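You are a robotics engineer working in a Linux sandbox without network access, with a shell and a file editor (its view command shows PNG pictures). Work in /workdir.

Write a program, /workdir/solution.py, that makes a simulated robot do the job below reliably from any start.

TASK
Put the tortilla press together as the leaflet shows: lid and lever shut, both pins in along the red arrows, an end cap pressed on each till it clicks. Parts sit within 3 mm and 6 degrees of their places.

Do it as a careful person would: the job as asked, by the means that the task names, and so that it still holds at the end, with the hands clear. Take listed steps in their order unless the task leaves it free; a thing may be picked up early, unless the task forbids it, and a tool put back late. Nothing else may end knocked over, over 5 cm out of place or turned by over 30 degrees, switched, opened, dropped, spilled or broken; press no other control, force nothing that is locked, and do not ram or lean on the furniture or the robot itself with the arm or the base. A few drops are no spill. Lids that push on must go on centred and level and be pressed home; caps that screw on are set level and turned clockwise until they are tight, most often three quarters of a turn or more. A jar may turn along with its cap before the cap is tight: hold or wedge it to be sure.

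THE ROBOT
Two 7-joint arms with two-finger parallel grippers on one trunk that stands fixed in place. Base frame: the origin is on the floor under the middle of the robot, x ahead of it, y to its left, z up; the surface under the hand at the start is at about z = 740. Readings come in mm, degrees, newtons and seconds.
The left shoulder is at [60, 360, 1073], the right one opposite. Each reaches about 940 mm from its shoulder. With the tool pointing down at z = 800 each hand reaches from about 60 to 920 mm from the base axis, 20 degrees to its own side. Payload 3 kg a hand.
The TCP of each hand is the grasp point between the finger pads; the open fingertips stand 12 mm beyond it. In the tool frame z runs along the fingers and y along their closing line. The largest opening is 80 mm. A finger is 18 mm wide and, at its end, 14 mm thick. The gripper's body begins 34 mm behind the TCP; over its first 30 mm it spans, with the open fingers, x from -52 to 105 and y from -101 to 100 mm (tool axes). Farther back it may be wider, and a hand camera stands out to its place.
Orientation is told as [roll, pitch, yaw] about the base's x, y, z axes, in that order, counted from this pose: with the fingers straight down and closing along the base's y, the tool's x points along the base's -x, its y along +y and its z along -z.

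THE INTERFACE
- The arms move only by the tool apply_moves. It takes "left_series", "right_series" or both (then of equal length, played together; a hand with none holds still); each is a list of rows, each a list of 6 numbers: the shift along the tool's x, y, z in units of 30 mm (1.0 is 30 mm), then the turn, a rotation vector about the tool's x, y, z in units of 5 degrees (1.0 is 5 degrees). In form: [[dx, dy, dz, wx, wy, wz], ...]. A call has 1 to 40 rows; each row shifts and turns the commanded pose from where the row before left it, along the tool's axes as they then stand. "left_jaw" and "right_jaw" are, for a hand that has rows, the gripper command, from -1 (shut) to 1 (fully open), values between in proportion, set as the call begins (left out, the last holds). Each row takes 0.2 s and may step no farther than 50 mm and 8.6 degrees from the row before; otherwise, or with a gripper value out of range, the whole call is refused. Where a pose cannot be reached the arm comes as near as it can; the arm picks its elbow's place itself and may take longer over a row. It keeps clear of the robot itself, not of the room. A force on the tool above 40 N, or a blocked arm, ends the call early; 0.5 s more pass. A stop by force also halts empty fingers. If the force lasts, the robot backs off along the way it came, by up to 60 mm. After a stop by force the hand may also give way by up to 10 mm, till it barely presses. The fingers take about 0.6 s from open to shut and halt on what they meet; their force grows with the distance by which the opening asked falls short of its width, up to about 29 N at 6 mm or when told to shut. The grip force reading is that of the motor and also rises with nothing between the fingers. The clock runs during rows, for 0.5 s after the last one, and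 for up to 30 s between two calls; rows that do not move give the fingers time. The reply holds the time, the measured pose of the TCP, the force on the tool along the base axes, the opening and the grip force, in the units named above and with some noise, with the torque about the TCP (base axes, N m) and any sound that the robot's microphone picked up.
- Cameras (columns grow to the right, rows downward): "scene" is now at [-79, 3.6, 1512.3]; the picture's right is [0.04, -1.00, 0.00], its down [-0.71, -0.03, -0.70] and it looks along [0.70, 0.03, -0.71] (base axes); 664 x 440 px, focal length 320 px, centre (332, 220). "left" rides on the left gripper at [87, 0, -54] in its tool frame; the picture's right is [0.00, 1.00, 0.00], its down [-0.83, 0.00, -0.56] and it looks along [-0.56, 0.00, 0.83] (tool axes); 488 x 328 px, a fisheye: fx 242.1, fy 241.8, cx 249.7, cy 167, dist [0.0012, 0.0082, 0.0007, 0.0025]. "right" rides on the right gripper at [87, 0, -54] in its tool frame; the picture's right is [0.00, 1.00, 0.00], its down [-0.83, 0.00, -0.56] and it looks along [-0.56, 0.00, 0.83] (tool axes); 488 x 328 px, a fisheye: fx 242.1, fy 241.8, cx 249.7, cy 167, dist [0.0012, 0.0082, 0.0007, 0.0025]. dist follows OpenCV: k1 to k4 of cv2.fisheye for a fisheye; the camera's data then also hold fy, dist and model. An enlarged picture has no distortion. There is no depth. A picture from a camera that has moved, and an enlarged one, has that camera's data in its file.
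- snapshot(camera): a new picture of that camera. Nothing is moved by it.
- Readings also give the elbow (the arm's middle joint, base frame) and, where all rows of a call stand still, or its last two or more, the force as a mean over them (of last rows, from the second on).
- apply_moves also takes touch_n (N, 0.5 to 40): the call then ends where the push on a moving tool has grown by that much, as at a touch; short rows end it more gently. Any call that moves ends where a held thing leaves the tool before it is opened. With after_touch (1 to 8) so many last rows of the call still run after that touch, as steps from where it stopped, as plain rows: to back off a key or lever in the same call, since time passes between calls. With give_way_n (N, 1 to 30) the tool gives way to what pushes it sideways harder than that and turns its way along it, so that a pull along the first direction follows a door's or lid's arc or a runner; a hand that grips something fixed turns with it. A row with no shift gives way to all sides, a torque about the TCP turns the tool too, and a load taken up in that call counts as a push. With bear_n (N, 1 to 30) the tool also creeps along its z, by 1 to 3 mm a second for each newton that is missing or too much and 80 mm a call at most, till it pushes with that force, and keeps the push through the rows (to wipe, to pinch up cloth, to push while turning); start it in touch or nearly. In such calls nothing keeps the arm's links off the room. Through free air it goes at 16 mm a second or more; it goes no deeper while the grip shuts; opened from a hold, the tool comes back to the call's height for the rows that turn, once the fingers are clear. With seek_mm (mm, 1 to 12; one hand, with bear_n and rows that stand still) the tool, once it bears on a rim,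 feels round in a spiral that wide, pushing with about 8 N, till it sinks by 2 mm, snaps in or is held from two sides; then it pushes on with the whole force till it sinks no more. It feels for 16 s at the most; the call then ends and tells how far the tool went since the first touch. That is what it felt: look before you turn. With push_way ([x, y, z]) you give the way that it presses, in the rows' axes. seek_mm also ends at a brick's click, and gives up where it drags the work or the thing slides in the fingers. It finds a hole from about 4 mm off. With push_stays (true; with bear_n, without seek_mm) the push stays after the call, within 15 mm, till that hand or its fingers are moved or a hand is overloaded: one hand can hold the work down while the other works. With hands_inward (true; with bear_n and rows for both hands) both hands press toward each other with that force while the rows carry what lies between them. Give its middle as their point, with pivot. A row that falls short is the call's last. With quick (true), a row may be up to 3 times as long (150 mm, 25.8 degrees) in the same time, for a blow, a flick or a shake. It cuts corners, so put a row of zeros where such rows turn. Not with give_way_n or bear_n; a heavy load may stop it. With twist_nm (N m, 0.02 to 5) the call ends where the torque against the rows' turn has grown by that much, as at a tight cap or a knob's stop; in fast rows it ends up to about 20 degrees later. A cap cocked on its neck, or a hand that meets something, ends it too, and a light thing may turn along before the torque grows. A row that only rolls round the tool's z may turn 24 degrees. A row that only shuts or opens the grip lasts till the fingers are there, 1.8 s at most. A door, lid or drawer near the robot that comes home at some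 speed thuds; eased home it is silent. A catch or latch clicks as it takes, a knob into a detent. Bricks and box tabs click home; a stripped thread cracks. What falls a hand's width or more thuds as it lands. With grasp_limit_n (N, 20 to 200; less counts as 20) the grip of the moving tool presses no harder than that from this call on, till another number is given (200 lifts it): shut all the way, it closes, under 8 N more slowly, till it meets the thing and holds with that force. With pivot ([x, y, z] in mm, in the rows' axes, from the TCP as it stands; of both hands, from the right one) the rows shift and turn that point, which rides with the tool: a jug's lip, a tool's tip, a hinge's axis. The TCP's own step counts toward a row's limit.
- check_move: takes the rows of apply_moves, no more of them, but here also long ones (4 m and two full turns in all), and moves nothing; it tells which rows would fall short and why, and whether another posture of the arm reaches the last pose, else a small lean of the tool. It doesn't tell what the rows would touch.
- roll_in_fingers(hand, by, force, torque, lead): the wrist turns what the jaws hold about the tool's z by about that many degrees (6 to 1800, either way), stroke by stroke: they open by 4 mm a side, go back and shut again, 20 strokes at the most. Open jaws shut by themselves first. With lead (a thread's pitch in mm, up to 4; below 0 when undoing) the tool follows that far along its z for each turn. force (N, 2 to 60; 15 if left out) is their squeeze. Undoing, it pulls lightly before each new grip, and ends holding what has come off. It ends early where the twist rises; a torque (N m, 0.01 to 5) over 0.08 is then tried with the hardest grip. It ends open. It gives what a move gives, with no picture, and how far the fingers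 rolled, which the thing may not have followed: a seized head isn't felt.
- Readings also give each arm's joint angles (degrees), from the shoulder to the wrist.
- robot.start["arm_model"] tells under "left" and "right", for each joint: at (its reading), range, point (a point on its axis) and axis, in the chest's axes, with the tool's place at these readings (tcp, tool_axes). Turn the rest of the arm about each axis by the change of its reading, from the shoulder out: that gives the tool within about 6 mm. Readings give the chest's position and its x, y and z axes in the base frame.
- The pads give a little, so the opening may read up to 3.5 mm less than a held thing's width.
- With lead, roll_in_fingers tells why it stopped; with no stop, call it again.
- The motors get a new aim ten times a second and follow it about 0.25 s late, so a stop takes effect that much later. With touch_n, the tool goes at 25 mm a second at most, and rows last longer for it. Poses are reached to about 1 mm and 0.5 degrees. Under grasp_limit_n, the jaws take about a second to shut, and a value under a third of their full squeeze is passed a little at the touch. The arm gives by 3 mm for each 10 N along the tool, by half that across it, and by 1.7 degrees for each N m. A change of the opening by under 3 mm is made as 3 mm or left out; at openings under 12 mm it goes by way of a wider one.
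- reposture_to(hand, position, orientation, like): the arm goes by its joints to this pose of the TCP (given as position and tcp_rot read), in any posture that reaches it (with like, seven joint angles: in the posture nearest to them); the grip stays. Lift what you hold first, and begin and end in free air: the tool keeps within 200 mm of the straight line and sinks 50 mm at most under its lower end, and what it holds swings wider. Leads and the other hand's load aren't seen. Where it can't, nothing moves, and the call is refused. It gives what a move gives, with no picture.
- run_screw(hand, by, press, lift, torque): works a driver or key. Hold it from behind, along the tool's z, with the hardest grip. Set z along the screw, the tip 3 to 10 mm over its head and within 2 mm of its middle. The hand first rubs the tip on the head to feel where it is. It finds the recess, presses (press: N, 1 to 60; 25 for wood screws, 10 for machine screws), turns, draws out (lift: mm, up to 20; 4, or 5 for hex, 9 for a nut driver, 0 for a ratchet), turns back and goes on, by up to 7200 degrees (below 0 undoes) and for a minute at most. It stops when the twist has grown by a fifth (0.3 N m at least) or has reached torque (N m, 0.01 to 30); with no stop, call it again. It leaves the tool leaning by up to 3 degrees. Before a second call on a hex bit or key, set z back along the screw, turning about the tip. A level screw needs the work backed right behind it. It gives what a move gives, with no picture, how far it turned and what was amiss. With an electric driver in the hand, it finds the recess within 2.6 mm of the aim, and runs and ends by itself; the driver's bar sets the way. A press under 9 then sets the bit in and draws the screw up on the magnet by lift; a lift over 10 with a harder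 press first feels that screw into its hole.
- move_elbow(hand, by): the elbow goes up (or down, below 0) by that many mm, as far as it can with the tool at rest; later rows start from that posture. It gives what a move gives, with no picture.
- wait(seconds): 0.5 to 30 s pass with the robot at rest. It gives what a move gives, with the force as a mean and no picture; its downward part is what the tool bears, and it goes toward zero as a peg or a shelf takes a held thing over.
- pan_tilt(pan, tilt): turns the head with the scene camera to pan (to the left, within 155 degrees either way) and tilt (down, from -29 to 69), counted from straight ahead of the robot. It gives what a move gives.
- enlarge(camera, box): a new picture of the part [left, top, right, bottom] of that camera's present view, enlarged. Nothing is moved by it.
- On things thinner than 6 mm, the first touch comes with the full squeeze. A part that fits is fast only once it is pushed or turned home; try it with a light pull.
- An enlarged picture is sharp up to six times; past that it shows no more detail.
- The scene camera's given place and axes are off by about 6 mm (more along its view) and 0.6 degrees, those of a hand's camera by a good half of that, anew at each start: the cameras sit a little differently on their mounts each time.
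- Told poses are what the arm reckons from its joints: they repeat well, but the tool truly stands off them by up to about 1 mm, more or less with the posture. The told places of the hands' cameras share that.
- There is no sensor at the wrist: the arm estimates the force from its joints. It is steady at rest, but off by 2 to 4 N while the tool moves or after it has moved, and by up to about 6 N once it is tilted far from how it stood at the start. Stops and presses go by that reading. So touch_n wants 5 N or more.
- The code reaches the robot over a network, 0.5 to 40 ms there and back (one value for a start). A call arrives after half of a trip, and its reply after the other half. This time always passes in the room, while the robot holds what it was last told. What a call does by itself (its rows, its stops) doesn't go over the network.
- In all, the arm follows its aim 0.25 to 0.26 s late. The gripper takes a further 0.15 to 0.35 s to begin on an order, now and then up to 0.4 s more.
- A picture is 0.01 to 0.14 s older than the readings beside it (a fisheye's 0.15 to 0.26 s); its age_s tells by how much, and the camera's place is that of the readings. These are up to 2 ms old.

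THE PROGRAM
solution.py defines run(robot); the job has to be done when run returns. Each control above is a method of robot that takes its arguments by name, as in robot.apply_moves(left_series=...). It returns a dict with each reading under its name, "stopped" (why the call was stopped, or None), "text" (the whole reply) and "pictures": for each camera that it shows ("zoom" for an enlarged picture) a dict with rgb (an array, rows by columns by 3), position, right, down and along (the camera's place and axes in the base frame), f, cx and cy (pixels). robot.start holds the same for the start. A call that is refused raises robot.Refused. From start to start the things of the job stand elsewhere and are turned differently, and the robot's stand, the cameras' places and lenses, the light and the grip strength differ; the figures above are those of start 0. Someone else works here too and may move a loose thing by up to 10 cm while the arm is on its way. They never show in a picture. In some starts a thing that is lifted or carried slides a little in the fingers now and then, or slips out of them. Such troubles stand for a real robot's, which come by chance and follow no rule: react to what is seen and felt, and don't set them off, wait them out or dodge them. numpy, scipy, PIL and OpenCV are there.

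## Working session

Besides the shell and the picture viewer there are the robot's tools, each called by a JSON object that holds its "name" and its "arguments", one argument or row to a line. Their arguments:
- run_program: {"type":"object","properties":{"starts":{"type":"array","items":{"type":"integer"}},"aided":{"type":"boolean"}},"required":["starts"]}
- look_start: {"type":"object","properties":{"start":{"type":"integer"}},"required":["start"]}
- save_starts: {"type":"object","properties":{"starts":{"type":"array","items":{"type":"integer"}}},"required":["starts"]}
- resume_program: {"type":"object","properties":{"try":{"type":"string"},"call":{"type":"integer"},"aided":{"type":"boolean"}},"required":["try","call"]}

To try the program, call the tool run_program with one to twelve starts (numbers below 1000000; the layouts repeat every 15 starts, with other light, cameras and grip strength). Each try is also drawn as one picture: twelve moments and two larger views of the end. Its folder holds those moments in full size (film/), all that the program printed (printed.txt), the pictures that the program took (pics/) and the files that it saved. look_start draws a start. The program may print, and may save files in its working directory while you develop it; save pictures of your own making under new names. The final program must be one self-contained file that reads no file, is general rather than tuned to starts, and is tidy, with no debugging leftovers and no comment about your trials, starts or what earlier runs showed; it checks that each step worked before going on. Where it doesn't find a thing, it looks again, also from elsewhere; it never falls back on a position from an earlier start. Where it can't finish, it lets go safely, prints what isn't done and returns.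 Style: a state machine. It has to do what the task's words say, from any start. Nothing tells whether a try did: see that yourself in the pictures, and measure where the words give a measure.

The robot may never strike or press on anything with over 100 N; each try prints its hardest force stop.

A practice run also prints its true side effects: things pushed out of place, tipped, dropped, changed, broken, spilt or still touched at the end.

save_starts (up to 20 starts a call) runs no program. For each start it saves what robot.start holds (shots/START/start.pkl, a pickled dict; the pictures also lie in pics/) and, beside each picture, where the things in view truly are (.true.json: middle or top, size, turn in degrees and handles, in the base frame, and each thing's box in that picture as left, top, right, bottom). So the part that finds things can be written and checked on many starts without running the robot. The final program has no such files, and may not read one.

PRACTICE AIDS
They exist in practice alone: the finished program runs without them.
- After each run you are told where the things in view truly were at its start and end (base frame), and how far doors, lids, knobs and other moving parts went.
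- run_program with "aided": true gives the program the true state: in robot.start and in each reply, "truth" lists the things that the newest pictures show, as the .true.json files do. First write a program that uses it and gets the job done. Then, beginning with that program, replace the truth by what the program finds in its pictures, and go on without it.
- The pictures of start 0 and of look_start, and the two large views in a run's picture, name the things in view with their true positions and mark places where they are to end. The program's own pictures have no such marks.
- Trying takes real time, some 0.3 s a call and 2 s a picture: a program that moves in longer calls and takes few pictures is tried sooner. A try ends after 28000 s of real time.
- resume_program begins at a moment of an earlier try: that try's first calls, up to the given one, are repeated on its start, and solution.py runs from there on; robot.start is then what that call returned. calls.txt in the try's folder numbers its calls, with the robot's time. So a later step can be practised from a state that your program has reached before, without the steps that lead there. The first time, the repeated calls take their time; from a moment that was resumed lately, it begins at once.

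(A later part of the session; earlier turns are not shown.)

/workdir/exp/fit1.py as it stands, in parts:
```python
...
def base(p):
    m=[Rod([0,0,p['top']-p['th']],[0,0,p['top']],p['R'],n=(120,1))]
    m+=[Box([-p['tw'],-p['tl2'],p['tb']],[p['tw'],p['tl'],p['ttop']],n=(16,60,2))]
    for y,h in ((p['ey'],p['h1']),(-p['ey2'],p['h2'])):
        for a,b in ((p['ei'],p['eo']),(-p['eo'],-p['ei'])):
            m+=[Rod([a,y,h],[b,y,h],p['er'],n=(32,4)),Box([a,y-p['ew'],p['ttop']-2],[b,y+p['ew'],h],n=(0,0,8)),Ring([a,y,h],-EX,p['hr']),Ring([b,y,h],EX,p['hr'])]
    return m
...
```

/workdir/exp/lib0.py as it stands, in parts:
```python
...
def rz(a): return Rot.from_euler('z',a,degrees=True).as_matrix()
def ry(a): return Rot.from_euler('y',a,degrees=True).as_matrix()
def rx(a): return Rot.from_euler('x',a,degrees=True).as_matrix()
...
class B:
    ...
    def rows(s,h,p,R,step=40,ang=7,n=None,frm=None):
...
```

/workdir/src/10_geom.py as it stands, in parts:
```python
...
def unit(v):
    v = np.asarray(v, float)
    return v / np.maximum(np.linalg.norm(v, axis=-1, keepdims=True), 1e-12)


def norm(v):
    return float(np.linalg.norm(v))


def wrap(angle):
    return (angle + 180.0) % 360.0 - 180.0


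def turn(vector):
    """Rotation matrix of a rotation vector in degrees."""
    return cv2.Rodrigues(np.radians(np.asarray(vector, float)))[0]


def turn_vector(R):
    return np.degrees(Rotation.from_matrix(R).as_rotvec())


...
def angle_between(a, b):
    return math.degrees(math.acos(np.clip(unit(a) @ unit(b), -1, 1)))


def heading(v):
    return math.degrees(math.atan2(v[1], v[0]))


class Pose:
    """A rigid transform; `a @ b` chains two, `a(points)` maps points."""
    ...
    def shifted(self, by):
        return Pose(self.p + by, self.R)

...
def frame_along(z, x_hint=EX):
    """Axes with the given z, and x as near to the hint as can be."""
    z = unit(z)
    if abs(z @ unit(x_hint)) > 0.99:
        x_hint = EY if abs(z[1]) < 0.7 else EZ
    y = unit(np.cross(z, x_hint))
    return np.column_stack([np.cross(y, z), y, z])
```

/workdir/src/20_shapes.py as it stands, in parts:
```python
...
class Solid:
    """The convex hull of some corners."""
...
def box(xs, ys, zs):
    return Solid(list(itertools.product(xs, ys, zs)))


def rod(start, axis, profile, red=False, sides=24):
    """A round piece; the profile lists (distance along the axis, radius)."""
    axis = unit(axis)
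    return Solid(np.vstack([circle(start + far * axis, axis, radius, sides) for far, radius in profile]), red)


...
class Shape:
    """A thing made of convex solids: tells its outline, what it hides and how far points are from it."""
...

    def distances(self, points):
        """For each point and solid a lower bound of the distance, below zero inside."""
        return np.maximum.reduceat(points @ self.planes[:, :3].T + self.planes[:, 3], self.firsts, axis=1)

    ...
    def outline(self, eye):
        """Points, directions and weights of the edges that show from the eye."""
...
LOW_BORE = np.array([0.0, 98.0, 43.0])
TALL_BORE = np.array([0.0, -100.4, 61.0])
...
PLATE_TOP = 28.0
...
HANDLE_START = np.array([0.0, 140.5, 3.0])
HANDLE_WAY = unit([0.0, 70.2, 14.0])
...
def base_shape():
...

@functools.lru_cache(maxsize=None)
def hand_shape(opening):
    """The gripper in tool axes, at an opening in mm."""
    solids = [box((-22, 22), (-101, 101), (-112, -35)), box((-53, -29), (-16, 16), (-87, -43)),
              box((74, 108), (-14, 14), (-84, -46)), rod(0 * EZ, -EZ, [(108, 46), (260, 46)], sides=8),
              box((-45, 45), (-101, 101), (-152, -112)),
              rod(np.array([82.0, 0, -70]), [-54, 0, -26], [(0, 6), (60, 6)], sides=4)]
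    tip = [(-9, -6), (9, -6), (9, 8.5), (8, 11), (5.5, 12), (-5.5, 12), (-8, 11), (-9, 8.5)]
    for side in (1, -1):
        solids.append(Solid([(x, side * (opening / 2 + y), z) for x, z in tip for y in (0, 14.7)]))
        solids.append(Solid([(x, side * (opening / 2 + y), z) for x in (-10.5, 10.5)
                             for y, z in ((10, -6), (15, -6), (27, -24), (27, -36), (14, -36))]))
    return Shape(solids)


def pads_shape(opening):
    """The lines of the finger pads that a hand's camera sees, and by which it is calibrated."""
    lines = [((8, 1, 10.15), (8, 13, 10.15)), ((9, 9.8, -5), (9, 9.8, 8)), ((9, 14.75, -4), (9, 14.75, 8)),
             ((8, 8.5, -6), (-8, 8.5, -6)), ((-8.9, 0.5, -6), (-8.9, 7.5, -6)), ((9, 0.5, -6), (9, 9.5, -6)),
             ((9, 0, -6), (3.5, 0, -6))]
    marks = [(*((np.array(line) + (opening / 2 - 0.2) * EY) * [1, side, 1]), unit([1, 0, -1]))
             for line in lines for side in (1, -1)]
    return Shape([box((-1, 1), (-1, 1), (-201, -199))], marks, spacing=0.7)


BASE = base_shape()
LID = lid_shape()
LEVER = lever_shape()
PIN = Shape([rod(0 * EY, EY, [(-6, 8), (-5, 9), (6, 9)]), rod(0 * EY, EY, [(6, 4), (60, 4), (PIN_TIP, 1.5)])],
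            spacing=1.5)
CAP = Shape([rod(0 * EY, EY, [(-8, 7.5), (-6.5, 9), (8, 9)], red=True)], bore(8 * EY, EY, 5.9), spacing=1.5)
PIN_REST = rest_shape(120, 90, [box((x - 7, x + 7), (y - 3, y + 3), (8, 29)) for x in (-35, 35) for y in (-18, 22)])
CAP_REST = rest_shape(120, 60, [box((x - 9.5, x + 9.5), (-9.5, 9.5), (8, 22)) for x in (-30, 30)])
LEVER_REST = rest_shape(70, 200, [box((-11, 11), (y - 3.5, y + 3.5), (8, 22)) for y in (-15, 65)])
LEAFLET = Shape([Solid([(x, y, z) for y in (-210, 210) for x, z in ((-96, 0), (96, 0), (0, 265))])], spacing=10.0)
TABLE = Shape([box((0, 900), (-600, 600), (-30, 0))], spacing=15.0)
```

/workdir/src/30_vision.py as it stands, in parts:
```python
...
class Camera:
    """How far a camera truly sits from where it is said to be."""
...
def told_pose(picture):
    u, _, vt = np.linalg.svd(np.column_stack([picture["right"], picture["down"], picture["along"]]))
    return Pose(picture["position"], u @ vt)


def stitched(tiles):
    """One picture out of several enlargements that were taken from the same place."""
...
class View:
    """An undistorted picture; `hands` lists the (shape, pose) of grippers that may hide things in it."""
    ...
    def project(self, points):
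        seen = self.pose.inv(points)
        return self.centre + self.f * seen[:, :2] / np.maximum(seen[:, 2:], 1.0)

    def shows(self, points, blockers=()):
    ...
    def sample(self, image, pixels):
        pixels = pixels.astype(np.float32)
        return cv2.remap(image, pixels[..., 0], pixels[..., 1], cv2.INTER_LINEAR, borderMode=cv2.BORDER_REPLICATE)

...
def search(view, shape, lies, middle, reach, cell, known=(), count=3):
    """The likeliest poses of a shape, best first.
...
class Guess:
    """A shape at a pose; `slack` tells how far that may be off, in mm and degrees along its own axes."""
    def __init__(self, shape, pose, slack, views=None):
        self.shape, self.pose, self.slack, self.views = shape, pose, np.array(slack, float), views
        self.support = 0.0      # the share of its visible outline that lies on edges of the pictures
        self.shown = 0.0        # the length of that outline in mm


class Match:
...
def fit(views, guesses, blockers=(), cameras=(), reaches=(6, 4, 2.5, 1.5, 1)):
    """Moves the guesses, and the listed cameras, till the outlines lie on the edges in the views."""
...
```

View /workdir/v/top1.png

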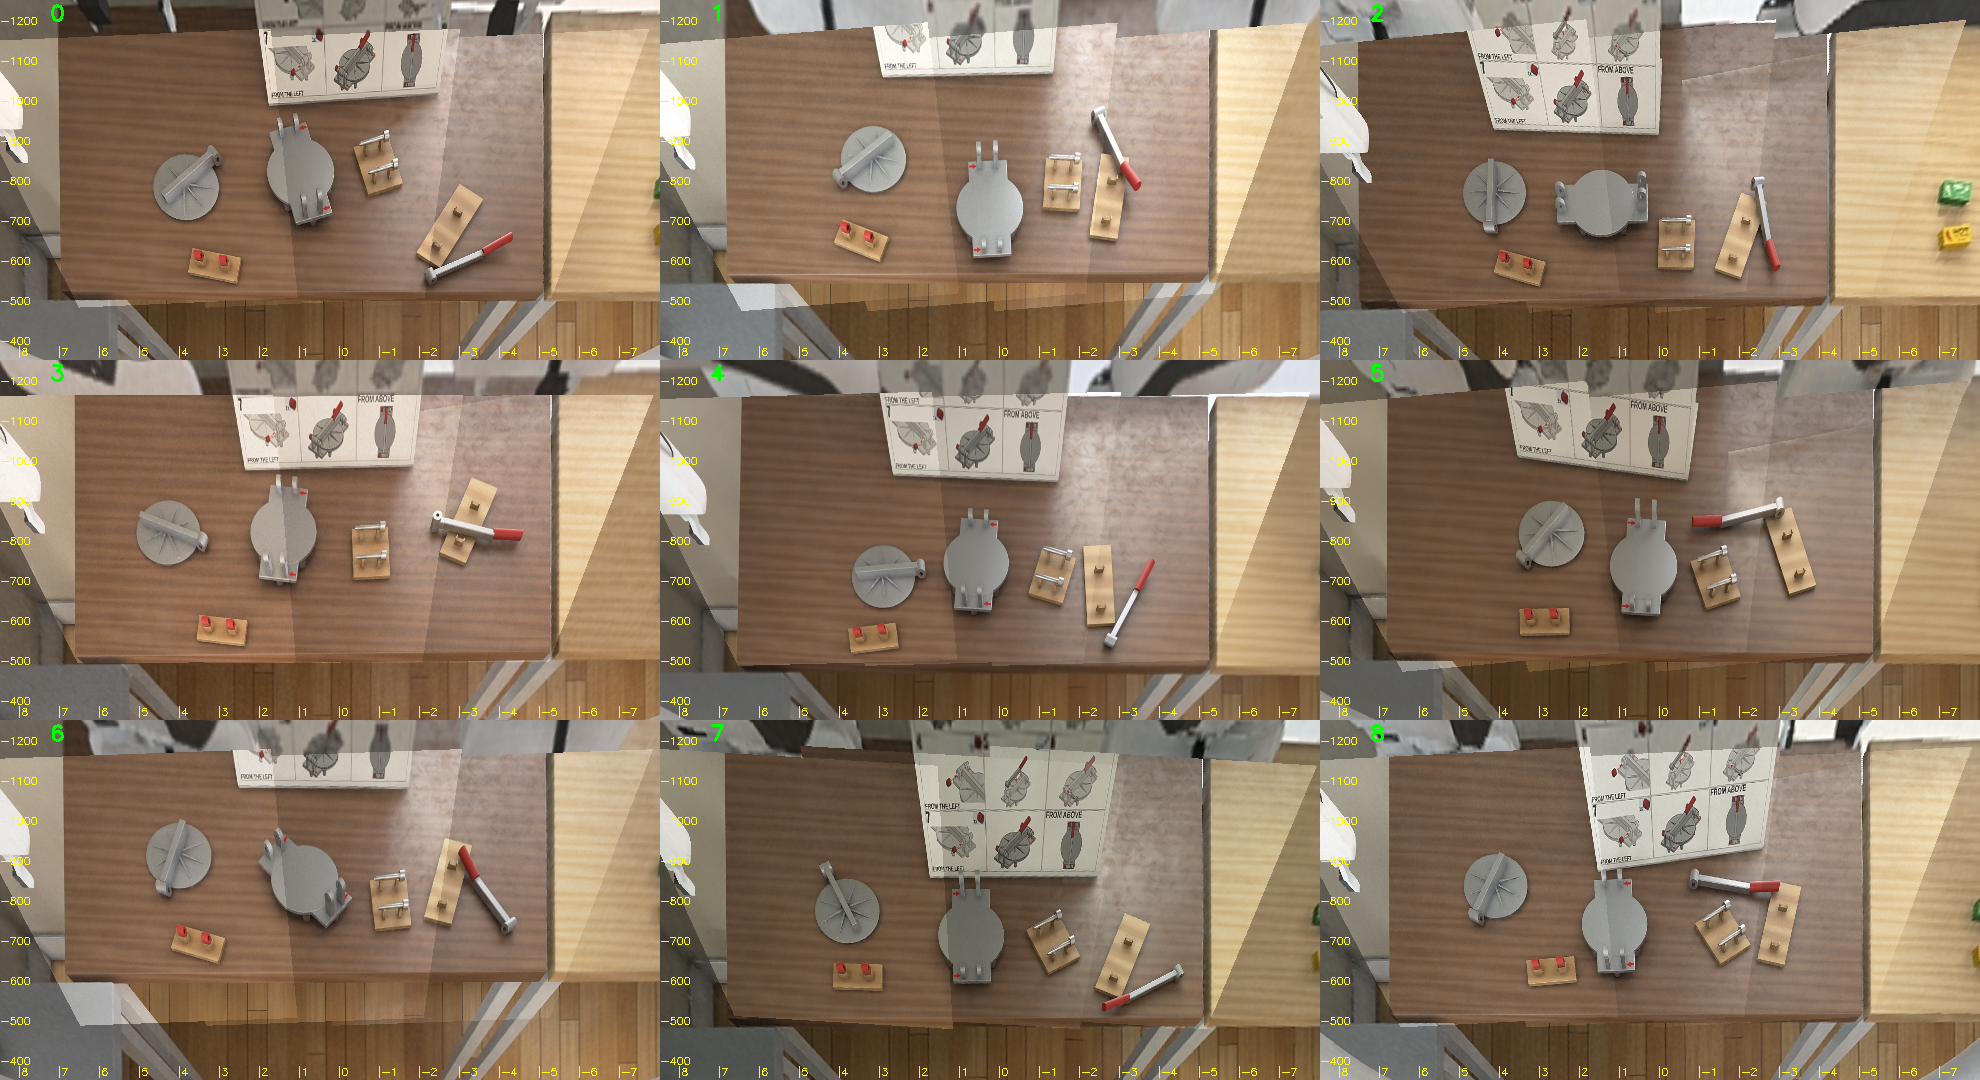

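View /workdir/v/top2.png

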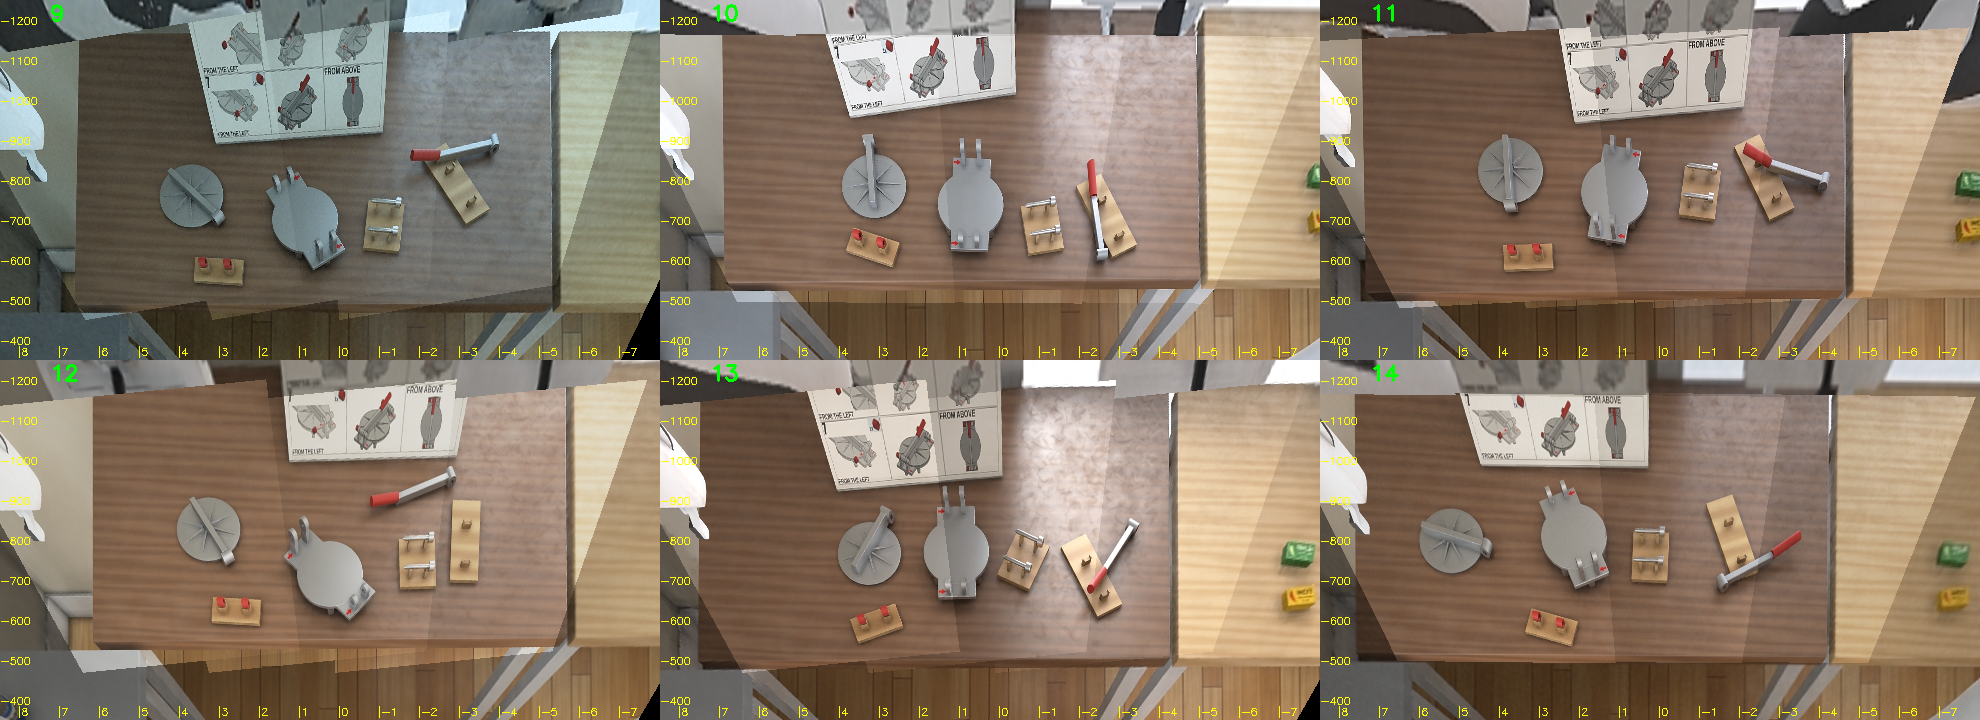

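```bash
cd /workdir
python3 - <<'E'
import re
p='src/20_shapes.py'; s=open(p).read()
old=s[s.index('@functools.lru_cache(maxsize=None)\ndef hand_shape'):s.index('def pads_shape')]
new='''@functools.lru_cache(maxsize=None)
def fingers_shape(opening):
    """The fingers in tool axes, at an opening in mm."""
    tip = [(-9, -6), (9, -6), (9, 8.5), (8, 11), (5.5, 12), (-5.5, 12), (-8, 11), (-9, 8.5)]
    solids = []
    for side in (1, -1):
        solids.append(Solid([(x, side * (opening / 2 + y), z) for x, z in tip for y in (0, 14.7)]))
        solids.append(Solid([(x, side * (opening / 2 + y), z) for x in (-10.5, 10.5)
                             for y, z in ((10, -6), (15, -6), (27, -24), (27, -36), (14, -36))]))
    return Shape(solids)


'''
s=s.replace(old,new)
s=s.replace('''BASE = base_shape()
''','''PALM = Shape([box((-22, 22), (-101, 101), (-112, -35)), box((-45, 45), (-101, 101), (-152, -112)),
              box((-53, -29), (-16, 16), (-87, -43)), box((74, 108), (-14, 14), (-84, -46)),
              rod(np.array([82.0, 0, -70]), [-54, 0, -26], [(0, 6), (60, 6)], sides=4),
              rod(0 * EZ, -EZ, [(108, 46), (260, 46)], sides=8)], spacing=6.0)
BASE = base_shape()
''')
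s=s.replace('''    def distances(self, points):
        """For each''','''    def joined(self, other, pose):
        """This shape with another one fixed to it at a pose."""
        solids = [Solid(pose(solid.corners), solid.red) for solid in other.solids]
        marks = [(pose(a), pose(b), pose.R @ normal) for a, b, normal in other.marks]
        return Shape(self.solids + solids, [*self.marks, *marks], min(self.spacing, 2.0))

    def distances(self, points):
        """For each''')
open(p,'w').write(s)
p='src/30_vision.py'; s=open(p).read()
s=s.replace('''        self.shown = 0.0        # the length of that outline in mm
''','''        self.shown = 0.0        # the length of that outline in mm
        self.score = 0.0        # how sure it is that the thing is there
''')
open(p,'w').write(s)
E
cat > src/40_world.py <<'E'


# ---------------------------------------------------------------- the things and where they are

TABLE_Z = 740.0


class Grip:
    """The tool in a thing's axes: closing along x, its camera toward `way` * y, its fingers pitched toward +y."""

    def __init__(self, y, z, way, width, opening, pitch=0, frame=Pose()):
        self.pose = frame @ Pose([0, y, z], rx(pitch) @ frame_along(-EZ, way * EY))
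        self.width, self.opening = width, opening


def rolled(pose, roll):
    return pose @ Pose(R=ry(roll))


def both_ways(*angles):
    return (0, *(side * angle for angle in angles for side in (1, -1)))


PITCHES = both_ways(10, 20, 30)
HANDLE = Pose(HANDLE_START, frame_along(np.cross(EX, HANDLE_WAY)))


def spine_grips(places):
    return [Grip(y, 27, way, 14, 40, pitch) for pitch in PITCHES for way in (1, -1) for y in places]


def bar_grips(places, rolls=(0,)):
    return [Grip(y, 7, way, 14, 34, pitch, rolled(Pose(), roll))
            for pitch in PITCHES for way in (-1, 1) for y in places for roll in rolls]


def handle_grips():
    return [Grip(y, z, way, 16, 26, pitch, rolled(HANDLE, roll + side)) for z in (4, 8) for roll in both_ways(15, 30, 34)
            for pitch in both_ways(15) for way in (1, -1) for y in (20, 40, 60) for side in (0, 90, 180, 270)]


def ear_grips(hole):
    return [Grip(hole[1], hole[2] + 5, way, 48, 80, pitch) for pitch in PITCHES for way in (1, -1)]


class Kind:
    """What is known beforehand about a sort of thing: how it is searched for, and how it is gripped."""

    def __init__(self, name, shape, cell, yaws, lies=(Pose(),), twins=(), slack=(6, 6, 1, 0.3, 0.3, 5), enough=0.45,
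                 grips=(), spare_grips=(), rolls=(0,)):
        self.name, self.shape, self.cell, self.yaws = name, shape, cell, yaws
        self.lies = lies                    # its poses at yaw 0 when it rests on a level face
        self.twins = [Pose(), *twins]       # turns that leave it looking much the same
        self.slack, self.enough = np.array(slack, float), enough
        self.grips = grips                  # by which it is fitted to the press, best first
        self.spare_grips = spare_grips      # by which it is only brought within reach
        self.rolls = rolls                  # turns about its y that make no difference

    def poses(self, height, lies=None):
        return [Pose(lie.p + height * EZ, rz(yaw) @ lie.R) for lie in lies or self.lies for yaw in self.yaws]


def yaws(step, low=0, high=360):
    return np.arange(low, high, step)


HALF_TURN = Pose(R=rz(180))
ON_PIN_REST, ON_CAP_REST = Pose(30 * EZ), Pose(29 * EZ)

TABLE_KIND = Kind("table", TABLE, 8, yaws(2, -4, 5), slack=(20, 20, 1, 0.1, 0.1, 2), enough=0.15)
LEAFLET_KIND = Kind("leaflet", LEAFLET, 6, yaws(3, -45, 46), slack=(10, 10, 1, 0.3, 0.3, 3), enough=0.2)
BASE_KIND = Kind("base", BASE, 4, yaws(5), twins=[HALF_TURN], enough=0.4)
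LID_KIND = Kind("lid", LID, 4, yaws(6), slack=(6, 6, 1.5, 1, 1, 5),
                grips=spine_grips([12]), spare_grips=spine_grips([12, -45, 70]))
LEVER_KIND = Kind("lever", LEVER, 3, yaws(4), [Pose(14 * EZ)], [rolled(Pose(), roll) for roll in (90, 180, 270)],
                  slack=(6, 6, 6, 4, 4, 4), grips=bar_grips([85, 70, 100, 55, 115]),
                  spare_grips=bar_grips([85, 55, 115, 25], (0, 90, 180, 270)) + handle_grips())
PIN_KIND = Kind("pin", PIN, 1.5, yaws(6), [Pose(9 * EZ, rx(-5))], slack=(3, 3, 1.5, 2, 0.1, 6),
                grips=[Grip(0, z, -1, 17, 36) for z in (3, 4.5)],
                spare_grips=[Grip(0, 4.5, way, 17, 36, pitch) for pitch in PITCHES for way in (-1, 1)],
                rolls=both_ways(5, 10, 15, 20, 25))
CAP_KIND = Kind("cap", CAP, 1.5, yaws(15), [Pose(9 * EZ)], [HALF_TURN], slack=(3, 3, 1.5, 2, 0.1, 15),
                grips=[Grip(-7.5, 10, 1, 17, 32, 35)],
                spare_grips=[Grip(0, 7, way, 17, 32, pitch) for pitch in PITCHES for way in (-1, 1)],
                rolls=both_ways(5, 10, 15))
PIN_REST_KIND = Kind("pin rest", PIN_REST, 3, yaws(5, 0, 180), twins=[HALF_TURN], enough=0.35)
CAP_REST_KIND = Kind("cap rest", CAP_REST, 3, yaws(5, 0, 180), enough=0.35)
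LEVER_REST_KIND = Kind("lever rest", LEVER_REST, 3, yaws(4, 0, 180), twins=[HALF_TURN], enough=0.35)


class Step:
    """A part, its seat on the base, and the way out of that seat to where the part is free."""

    def __init__(self, name, kind, seat, out, sides, hole):
        self.name, self.kind, self.seat, self.out, self.sides, self.hole = name, kind, seat, out, sides, hole


def hinge_steps(name, kind, seat, sides, hole):
    return [Step(name, kind, seat, 28 * EZ, sides, hole),
            Step("pin of the " + name, PIN_KIND, Pose(hole + 30 * EX, rz(90)), 68 * EX, ["right"], hole),
            Step("cap of the " + name, CAP_KIND, Pose(hole - 32.5 * EX, rz(-90)), -19 * EX, ["left"], hole)]


STEPS = (hinge_steps("lid", LID_KIND, Pose(PLATE_TOP * EZ), ["left", "right"], LOW_BORE)
         + hinge_steps("lever", LEVER_KIND, Pose(TALL_BORE), ["right", "left"], TALL_BORE))
BACKING = Grip(-19.3, 2, -1, 0, 0, 25)      # shut fingertips against the head of a pin


@functools.lru_cache(maxsize=None)
def press_shape(done):
    """The base with the parts of that many steps on it."""
    return press_shape(done - 1).joined(STEPS[done - 1].kind.shape, STEPS[done - 1].seat) if done else BASE


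class Thing:
    def __init__(self, kind):
        self.kind, self.name, self.shape = kind, kind.name, kind.shape
        self.pose = None        # None while it is not found, or in a hand

    @property
    def body(self):
        return self.shape, self.pose

    @property
    def middle(self):
        return self.pose(self.shape.middle)


def clearance(shape, pose, bodies, limit=30.0):
    """The least distance, up to `limit`, between a shape at a pose and some (shape, pose) pairs."""
    least = limit
    middle, inverse = pose(shape.middle), pose.inv
    for other, where in bodies:
        if norm(where(other.middle) - middle) < shape.radius + other.radius + least:
            points = (inverse @ where)(other.skin[0])
            near = ((points > shape.low - least) & (points < shape.high + least)).all(1)
            if near.any():
                least = min(least, shape.distances(points[near]).min())
    return least


class World:
    def __init__(self):
        self.table, self.leaflet, self.base = Thing(TABLE_KIND), Thing(LEAFLET_KIND), Thing(BASE_KIND)
        self.pin_rest, self.cap_rest = Thing(PIN_REST_KIND), Thing(CAP_REST_KIND)
        self.rests = [Thing(LEVER_REST_KIND), self.pin_rest, self.cap_rest]
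        self.loose = [Thing(step.kind) for step in STEPS]       # the parts that are not on the press yet

    @property
    def done(self):
        return len(STEPS) - len(self.loose)

    @property
    def things(self):
        return sorted([self.leaflet, self.base, *self.loose, *self.rests],
                      key=lambda thing: (thing.kind in (PIN_KIND, CAP_KIND), thing in self.rests))

    def parts(self, kind):
        return [thing for thing in self.loose if thing.kind is kind and thing.pose]

    def bodies(self, *left_out):
        return [thing.body for thing in self.things if thing.pose and thing not in left_out]

    def count_in(self, thing):
        """Makes a part that is seated a piece of the press."""
        self.loose.remove(thing)
        self.base.shape = press_shape(self.done)

    def count_out(self):
        """Takes the last step back, so that it is checked again."""
        self.loose.append(Thing(STEPS[self.done - 1].kind))
        self.base.shape = press_shape(self.done)

    def on_table(self, points, margin=0.0):
        points = self.table.pose.inv(np.atleast_2d(points))
        return bool((points[:, 0] > margin).all() and (np.abs(points[:, 1]) < 600 - margin).all())

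    def haunts(self, thing):
        """Where a thing may be, as (poses, middle, reach): groups of areas, the likeliest group first."""
        kind = thing.kind
        if thing is self.table:
            return [[(kind.poses(TABLE_Z), np.array([540.0, 100.0]), (200, 300))]]
        corner = self.table.pose.p[:2]
        if thing is self.leaflet:
            return [[(kind.poses(TABLE_Z), corner + [480, 0], (250, 500))]]
        groups = [[(kind.poses(TABLE_Z), corner + [290, y], (290, 200)) for y in (-400, 0, 400)]]
        for rest, sort, lie in ((self.pin_rest, PIN_KIND, ON_PIN_REST), (self.cap_rest, CAP_KIND, ON_CAP_REST)):
            if kind is sort and rest.pose:
                groups.insert(0, [(kind.poses(TABLE_Z, [lie]), rest.middle, 55)])
        if self.base.pose and thing in self.loose:
            groups.append([(kind.poses(TABLE_Z + height), self.base.middle, 130) for height in (PLATE_TOP, 48)])
        return groups

    def nearby(self, thing, reach):
        """The haunt of a thing that has been seen, but only roughly."""
        turns = [yaw for yaw in thing.kind.yaws[1:4] - thing.kind.yaws[0]]
        return [[([Pose(thing.pose.p, rz(yaw) @ thing.pose.R) for yaw in both_ways(*turns)], thing.pose.p, reach)]]

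    def rate(self, thing, pose, views, others, reaches=(6, 4, 2.5, 1.5, 1), slack=None):
        """Fits a thing from that pose on; the guess gets a score, 0 where the thing cannot be there."""
        guess = Guess(thing.shape, pose, thing.kind.slack if slack is None else slack)
        fit(views, [guess], others, reaches=reaches)
        whole = thing.shape.outline(guess.pose.inv(views[0].pose.p))[2].sum() * thing.shape.spacing
        guess.score = guess.support * min(1.0, guess.shown / (0.3 * whole))
        skin, red = thing.shape.skin
        if red.any() and thing is not self.base:
            points = guess.pose(skin[red])
            points = points[views[0].shows(points, others)]
            if len(points):
                guess.score *= min(1.0, views[0].sample(views[0].redness, views[0].project(points)[None]).mean() / 0.6)
        return guess

    def find(self, thing, view, groups):
        """Searches one picture for a thing; tells whether it was found."""
        others = self.bodies(thing)
        for areas in groups:
            raised = areas[0][0][0].p[2] > TABLE_Z + 25
            known = self.bodies(thing, *self.rests, *[self.base] * raised)
            found = sorted((hit for area in areas for hit in search(view, thing.shape, *area, thing.kind.cell, known)),
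                           key=lambda hit: -hit[0])
            guesses = [self.rate(thing, pose @ twin, [view], others, (1.5 * thing.kind.cell + 2, 4, 2.5, 1.5))
                       for score, pose in found[:4] if score > 0.7 * found[0][0] for twin in thing.kind.twins]
            for guess in sorted(guesses, key=lambda guess: -guess.score):
                if guess.score > thing.kind.enough and (thing is self.table or self.may_be(thing, guess.pose, others)):
                    thing.pose = guess.pose
                    return True
        return False

    def may_be(self, thing, pose, others):
        return self.on_table(pose(thing.shape.middle)) and clearance(thing.shape, pose, others) > -9
E
cat > src/50_arm.py <<'E'


# ---------------------------------------------------------------- the arms

class Trouble(Exception):
    """A step did not go as it should."""


MOUNT = Pose([86.6, 0, -53.7], frame_along([-0.5616, 0, 0.8274], EY))       # a hand's camera in tool axes
FISHEYE_F, FISHEYE_CENTRE, FISHEYE_SIZE = 242.0, np.array([249.7, 167.0]), np.array([488, 328])
STILL = [[0.0] * 6]
PALM_ROOM = 5.0         # mm that the body of a hand stays farther from things than its fingers


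def rows_through(poses):
    return [np.r_[a.inv(b.p) / 30, turn_vector(a.R.T @ b.R) / 5].tolist() for a, b in zip(poses, poses[1:])]


def room(tool, opening, bodies, limit=30.0):
    """How far a hand at that pose is from the bodies and the table, up to `limit`."""
    least = limit
    for shape, extra in ((PALM, PALM_ROOM), (fingers_shape(round(opening)), 0.0)):
        least = min(least, tool(shape.corners)[:, 2].min() - TABLE_Z - extra)
        least = clearance(shape, tool, bodies, least + extra) - extra
    return least


class Load:
    """A thing in a hand."""

    def __init__(self, thing, place, width):
        self.thing, self.place, self.width = thing, place, width


class Arm:
    def __init__(self, rig, side):
        self.rig, self.side = rig, side
        self.sign = 1 if side == "left" else -1
        self.shoulder = np.array([60.0, 360.0 * self.sign, 1073.0])
        self.park = Pose([480, 510 * self.sign, 1050], DOWN)
        self.camera = Camera(3.0, 0.4)
        self.offset = np.zeros(3)       # from the told TCP to where the told camera puts it
        self.load = None
        self.told, self.opening, self.force = Pose(), 80.0, np.zeros(3)

    def read(self, reply):
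        if self.side + "_position" in reply:
            angles = Rotation.from_euler("xyz", reply[self.side + "_tcp_rot"], degrees=True)
            self.told = Pose(reply[self.side + "_position"], angles.as_matrix() @ DOWN)
            self.opening = reply[self.side + "_opening"]
            self.force = np.array(reply.get(self.side + "_mean force", reply[self.side + "_contact_force"]))

    @property
    def pose(self):
        return self.told.shifted(self.offset)

    @property
    def hand(self):
        return [(PALM, self.pose), (fingers_shape(round(self.opening)), self.pose)]

    @property
    def other(self):
        return self.rig.arms["right" if self.side == "left" else "left"]

    def lean_and_twist(self, tool):
        """The tool's lean as a rotation vector, its yaw as the wrist gets there, and the middle of the wrist's range."""
        axis = tool.R[:, 2]
        lean = unit([axis[1], -axis[0], 0]) * angle_between(-EZ, axis)
        middle = heading(tool.p - 207 * axis - self.shoulder) - 45 * self.sign
        return lean, middle + wrap(Pose(R=turn(-lean) @ tool.R).yaw - middle), middle

    def reaches(self, tool, margin=10.0):
        span = (self.shoulder - tool.p) @ tool.R
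        if math.hypot(math.hypot(span[0], span[1]) - 88, span[2] + 207) > 719.4 - margin or tool.R[2, 2] > -0.5:
            return False
        _, twist, middle = self.lean_and_twist(tool)
        return abs(twist - middle) < 155 - margin

    def line(self, start, goal, step):
        """Poses from start to goal, about `step` mm apart, that turn the wrist the way it can go."""
        (lean, twist, _), (lean_to, twist_to, _) = self.lean_and_twist(start), self.lean_and_twist(goal)
        count = math.ceil(max(norm(goal.p - start.p), 5 * math.hypot(norm(lean_to - lean), twist_to - twist), 0.01) / step)
        return [Pose(start.p + part * (goal.p - start.p),
                     turn(lean + part * (lean_to - lean)) @ rz(twist + part * (twist_to - twist)) @ DOWN)
                for part in np.arange(1, count + 1) / count]

    def play(self, rows, **options):
        """Runs rows; tells whether a touch that was asked for ended them."""
        for first in range(0, len(rows), 38):
            reply = self.rig.call("apply_moves", **{self.side + "_series": rows[first:first + 38] + STILL * 2}, **options)
            if self.load and self.opening < self.load.width - 5:
                name, self.load = self.load.thing.name, None
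                raise Trouble(f"the {name} slipped out of the {self.side} hand")
            if reply["stopped"] and "touch_n" not in options:
                raise Trouble(f"the {self.side} arm was stopped: {reply['stopped']}")
            if reply["stopped"]:
                return True
        return False

    def follow(self, poses, **options):
        touched = self.play(rows_through([self.pose, *poses]), **options)
        distance, angle = self.pose.gap(poses[-1])
        if not touched and (distance > 15 or angle > 6):
            raise Trouble(f"the {self.side} arm fell short by {distance:.0f} mm and {angle:.0f} degrees")
        return touched

    def move(self, goal, step=15, **options):
        return self.follow(self.line(self.pose, goal, step), **options)

    def feel(self, goal, force=8):
        """Goes slowly, and tells whether it touched something on the way."""
        return self.move(goal, 4, touch_n=force)

    def settle(self, goal):
        for _ in range(4):
            distance, angle = self.pose.gap(goal)
            if distance < 0.25 and angle < 0.2:
                break
            self.move(goal, 6)

    def shift_rows(self, by, step):
        """Rows that shift the commanded pose, which under a load is not the measured one."""
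        count = max(1, math.ceil(norm(by) / step))
        return [np.r_[by @ self.pose.R / (30 * count), 0, 0, 0].tolist()] * count

    def shift(self, by, step=10, **options):
        return self.play(self.shift_rows(by, step), **options)

    def jaws(self, opening):
        if opening == 0 or abs(opening - self.opening) > 2:
            self.play(STILL * 4, **{self.side + "_jaw": opening / 40 - 1})

    def free(self, tool, bodies, limit):
        """The clearance of the hand and its load at that pose, up to `limit`."""
        least = room(tool, self.opening, bodies, limit)
        if self.load:
            shape, pose = self.load.thing.shape, tool @ self.load.place
            least = clearance(shape, pose, bodies, min(least, pose(shape.corners)[:, 2].min() - TABLE_Z))
        return least

    def routes(self, goal):
        """Ways to a goal that keep clear of what is known, the lowest first."""
        bodies = self.rig.world.bodies() + self.other.hand
        start, margin = self.pose, 18.0 if self.load else 35.0
        rise, sink = (self.free(pose, bodies, margin) for pose in (start, goal))
        for inward, height in itertools.product((0, 60, 150), (0, 70, 100, 130, 170, 220, 280)):
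            first, last = (Pose([*pose.p[:2], max(pose.p[2], TABLE_Z + height)], pose.R) for pose in (start, goal))
            near_first, near_last = (pose.shifted(-inward * EX) for pose in (first, last))
            corners = [start, first, near_first, near_last, last, goal]
            limits = [min(rise, margin) - 3, min(rise, margin) - 3, margin, min(sink, margin) - 3, min(sink, margin) - 3]
            legs = [(self.line(a, b, 20 if self.load else 35), limit)
                    for a, b, limit in zip(corners, corners[1:], limits) if max(a.gap(b)) > 0.01]
            if all(self.reaches(pose, -8) and self.free(pose, bodies, limit + 1) >= limit
                   for leg, limit in legs for pose in leg):
                yield [leg for leg, _ in legs]

    def travel(self, goal):
        if max(self.pose.gap(goal)) < 3:
            return
        legs = next(self.routes(goal), None)
        if legs is None:
            raise Trouble(f"there is no free way for the {self.side} arm")
        self.follow([pose for leg in legs for pose in [*leg, leg[-1]]])

    def look(self, middle, radius):
        """An enlarged view of a ball in the room."""
        self.rig.call("wait", seconds=0.5)
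        seen = (self.pose @ MOUNT).inv(middle)
        pixel = FISHEYE_CENTRE + FISHEYE_F * unit(seen[:2]) * math.atan2(norm(seen[:2]), seen[2])
        half = min(FISHEYE_F * math.atan2(radius, norm(seen)), FISHEYE_SIZE[1] / 2)
        pixel = np.clip(pixel, half, FISHEYE_SIZE - half)
        reply = self.rig.call("enlarge", camera=self.side, box=np.r_[pixel - half, pixel + half].tolist())
        picture = reply["pictures"]["zoom"]
        self.offset = (told_pose(picture) @ MOUNT.inv).p - self.told.p
        return View(picture, self.camera, self.hand + self.other.hand)

    def viewpoints(self, point, distance, yaws):
        """Tool poses in reach and clear of things, from which the camera looks at a point in these directions."""
        bodies = self.rig.world.bodies() + self.other.hand
        for farther, lean, yaw in itertools.product((0, 60, 130), (0, -15, -30), yaws):
            camera = Pose(R=rz(yaw) @ ry(lean) @ DOWN) @ MOUNT
            tool = Pose(point - (distance + farther) * camera.R[:, 2], camera.R) @ MOUNT.inv
            if self.reaches(tool, 15) and self.free(tool, bodies, 36) > 35:
                yield tool


class Rig:
    """The robot, with its readings kept up to date."""

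    def __init__(self, robot, world):
        self.robot, self.world = robot, world
        self.arms = {side: Arm(self, side) for side in ("left", "right")}
        self.scene = Camera(6.0, 0.6)
        self.head = robot.start["head pan, tilt"]
        self.sounds = []
        for arm in self.arms.values():
            arm.read(robot.start)

    def call(self, control, **arguments):
        try:
            reply = getattr(self.robot, control)(**arguments)
        except self.robot.Refused as refusal:
            raise Trouble(f"{control} was refused: {refusal}") from refusal
        for arm in self.arms.values():
            arm.read(reply)
        if reply.get("heard"):
            self.sounds.append(str(reply["heard"]))
        return reply

    def overview(self):
        """A sharp picture of the whole table, put together from enlargements of the scene camera."""
        self.call("wait", seconds=0.5)
        whole = View(self.call("snapshot", camera="scene")["pictures"]["scene"], self.scene)
        tiles = []
        for x, y in itertools.product((630, 930), (-380, 50, 480)):
            middle = np.array([[x, y, TABLE_Z]])
            half = whole.size * (whole.f * 300 / whole.pose.inv(middle)[0, 2] / whole.size[0])
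            pixel = np.clip(whole.project(middle)[0], half, whole.size - half)
            reply = self.call("enlarge", camera="scene", box=np.r_[pixel - half, pixel + half].tolist())
            tiles.append(reply["pictures"]["zoom"])
        return View(stitched(tiles), self.scene, [body for arm in self.arms.values() for body in arm.hand])
E
```

```text
(no output)
```

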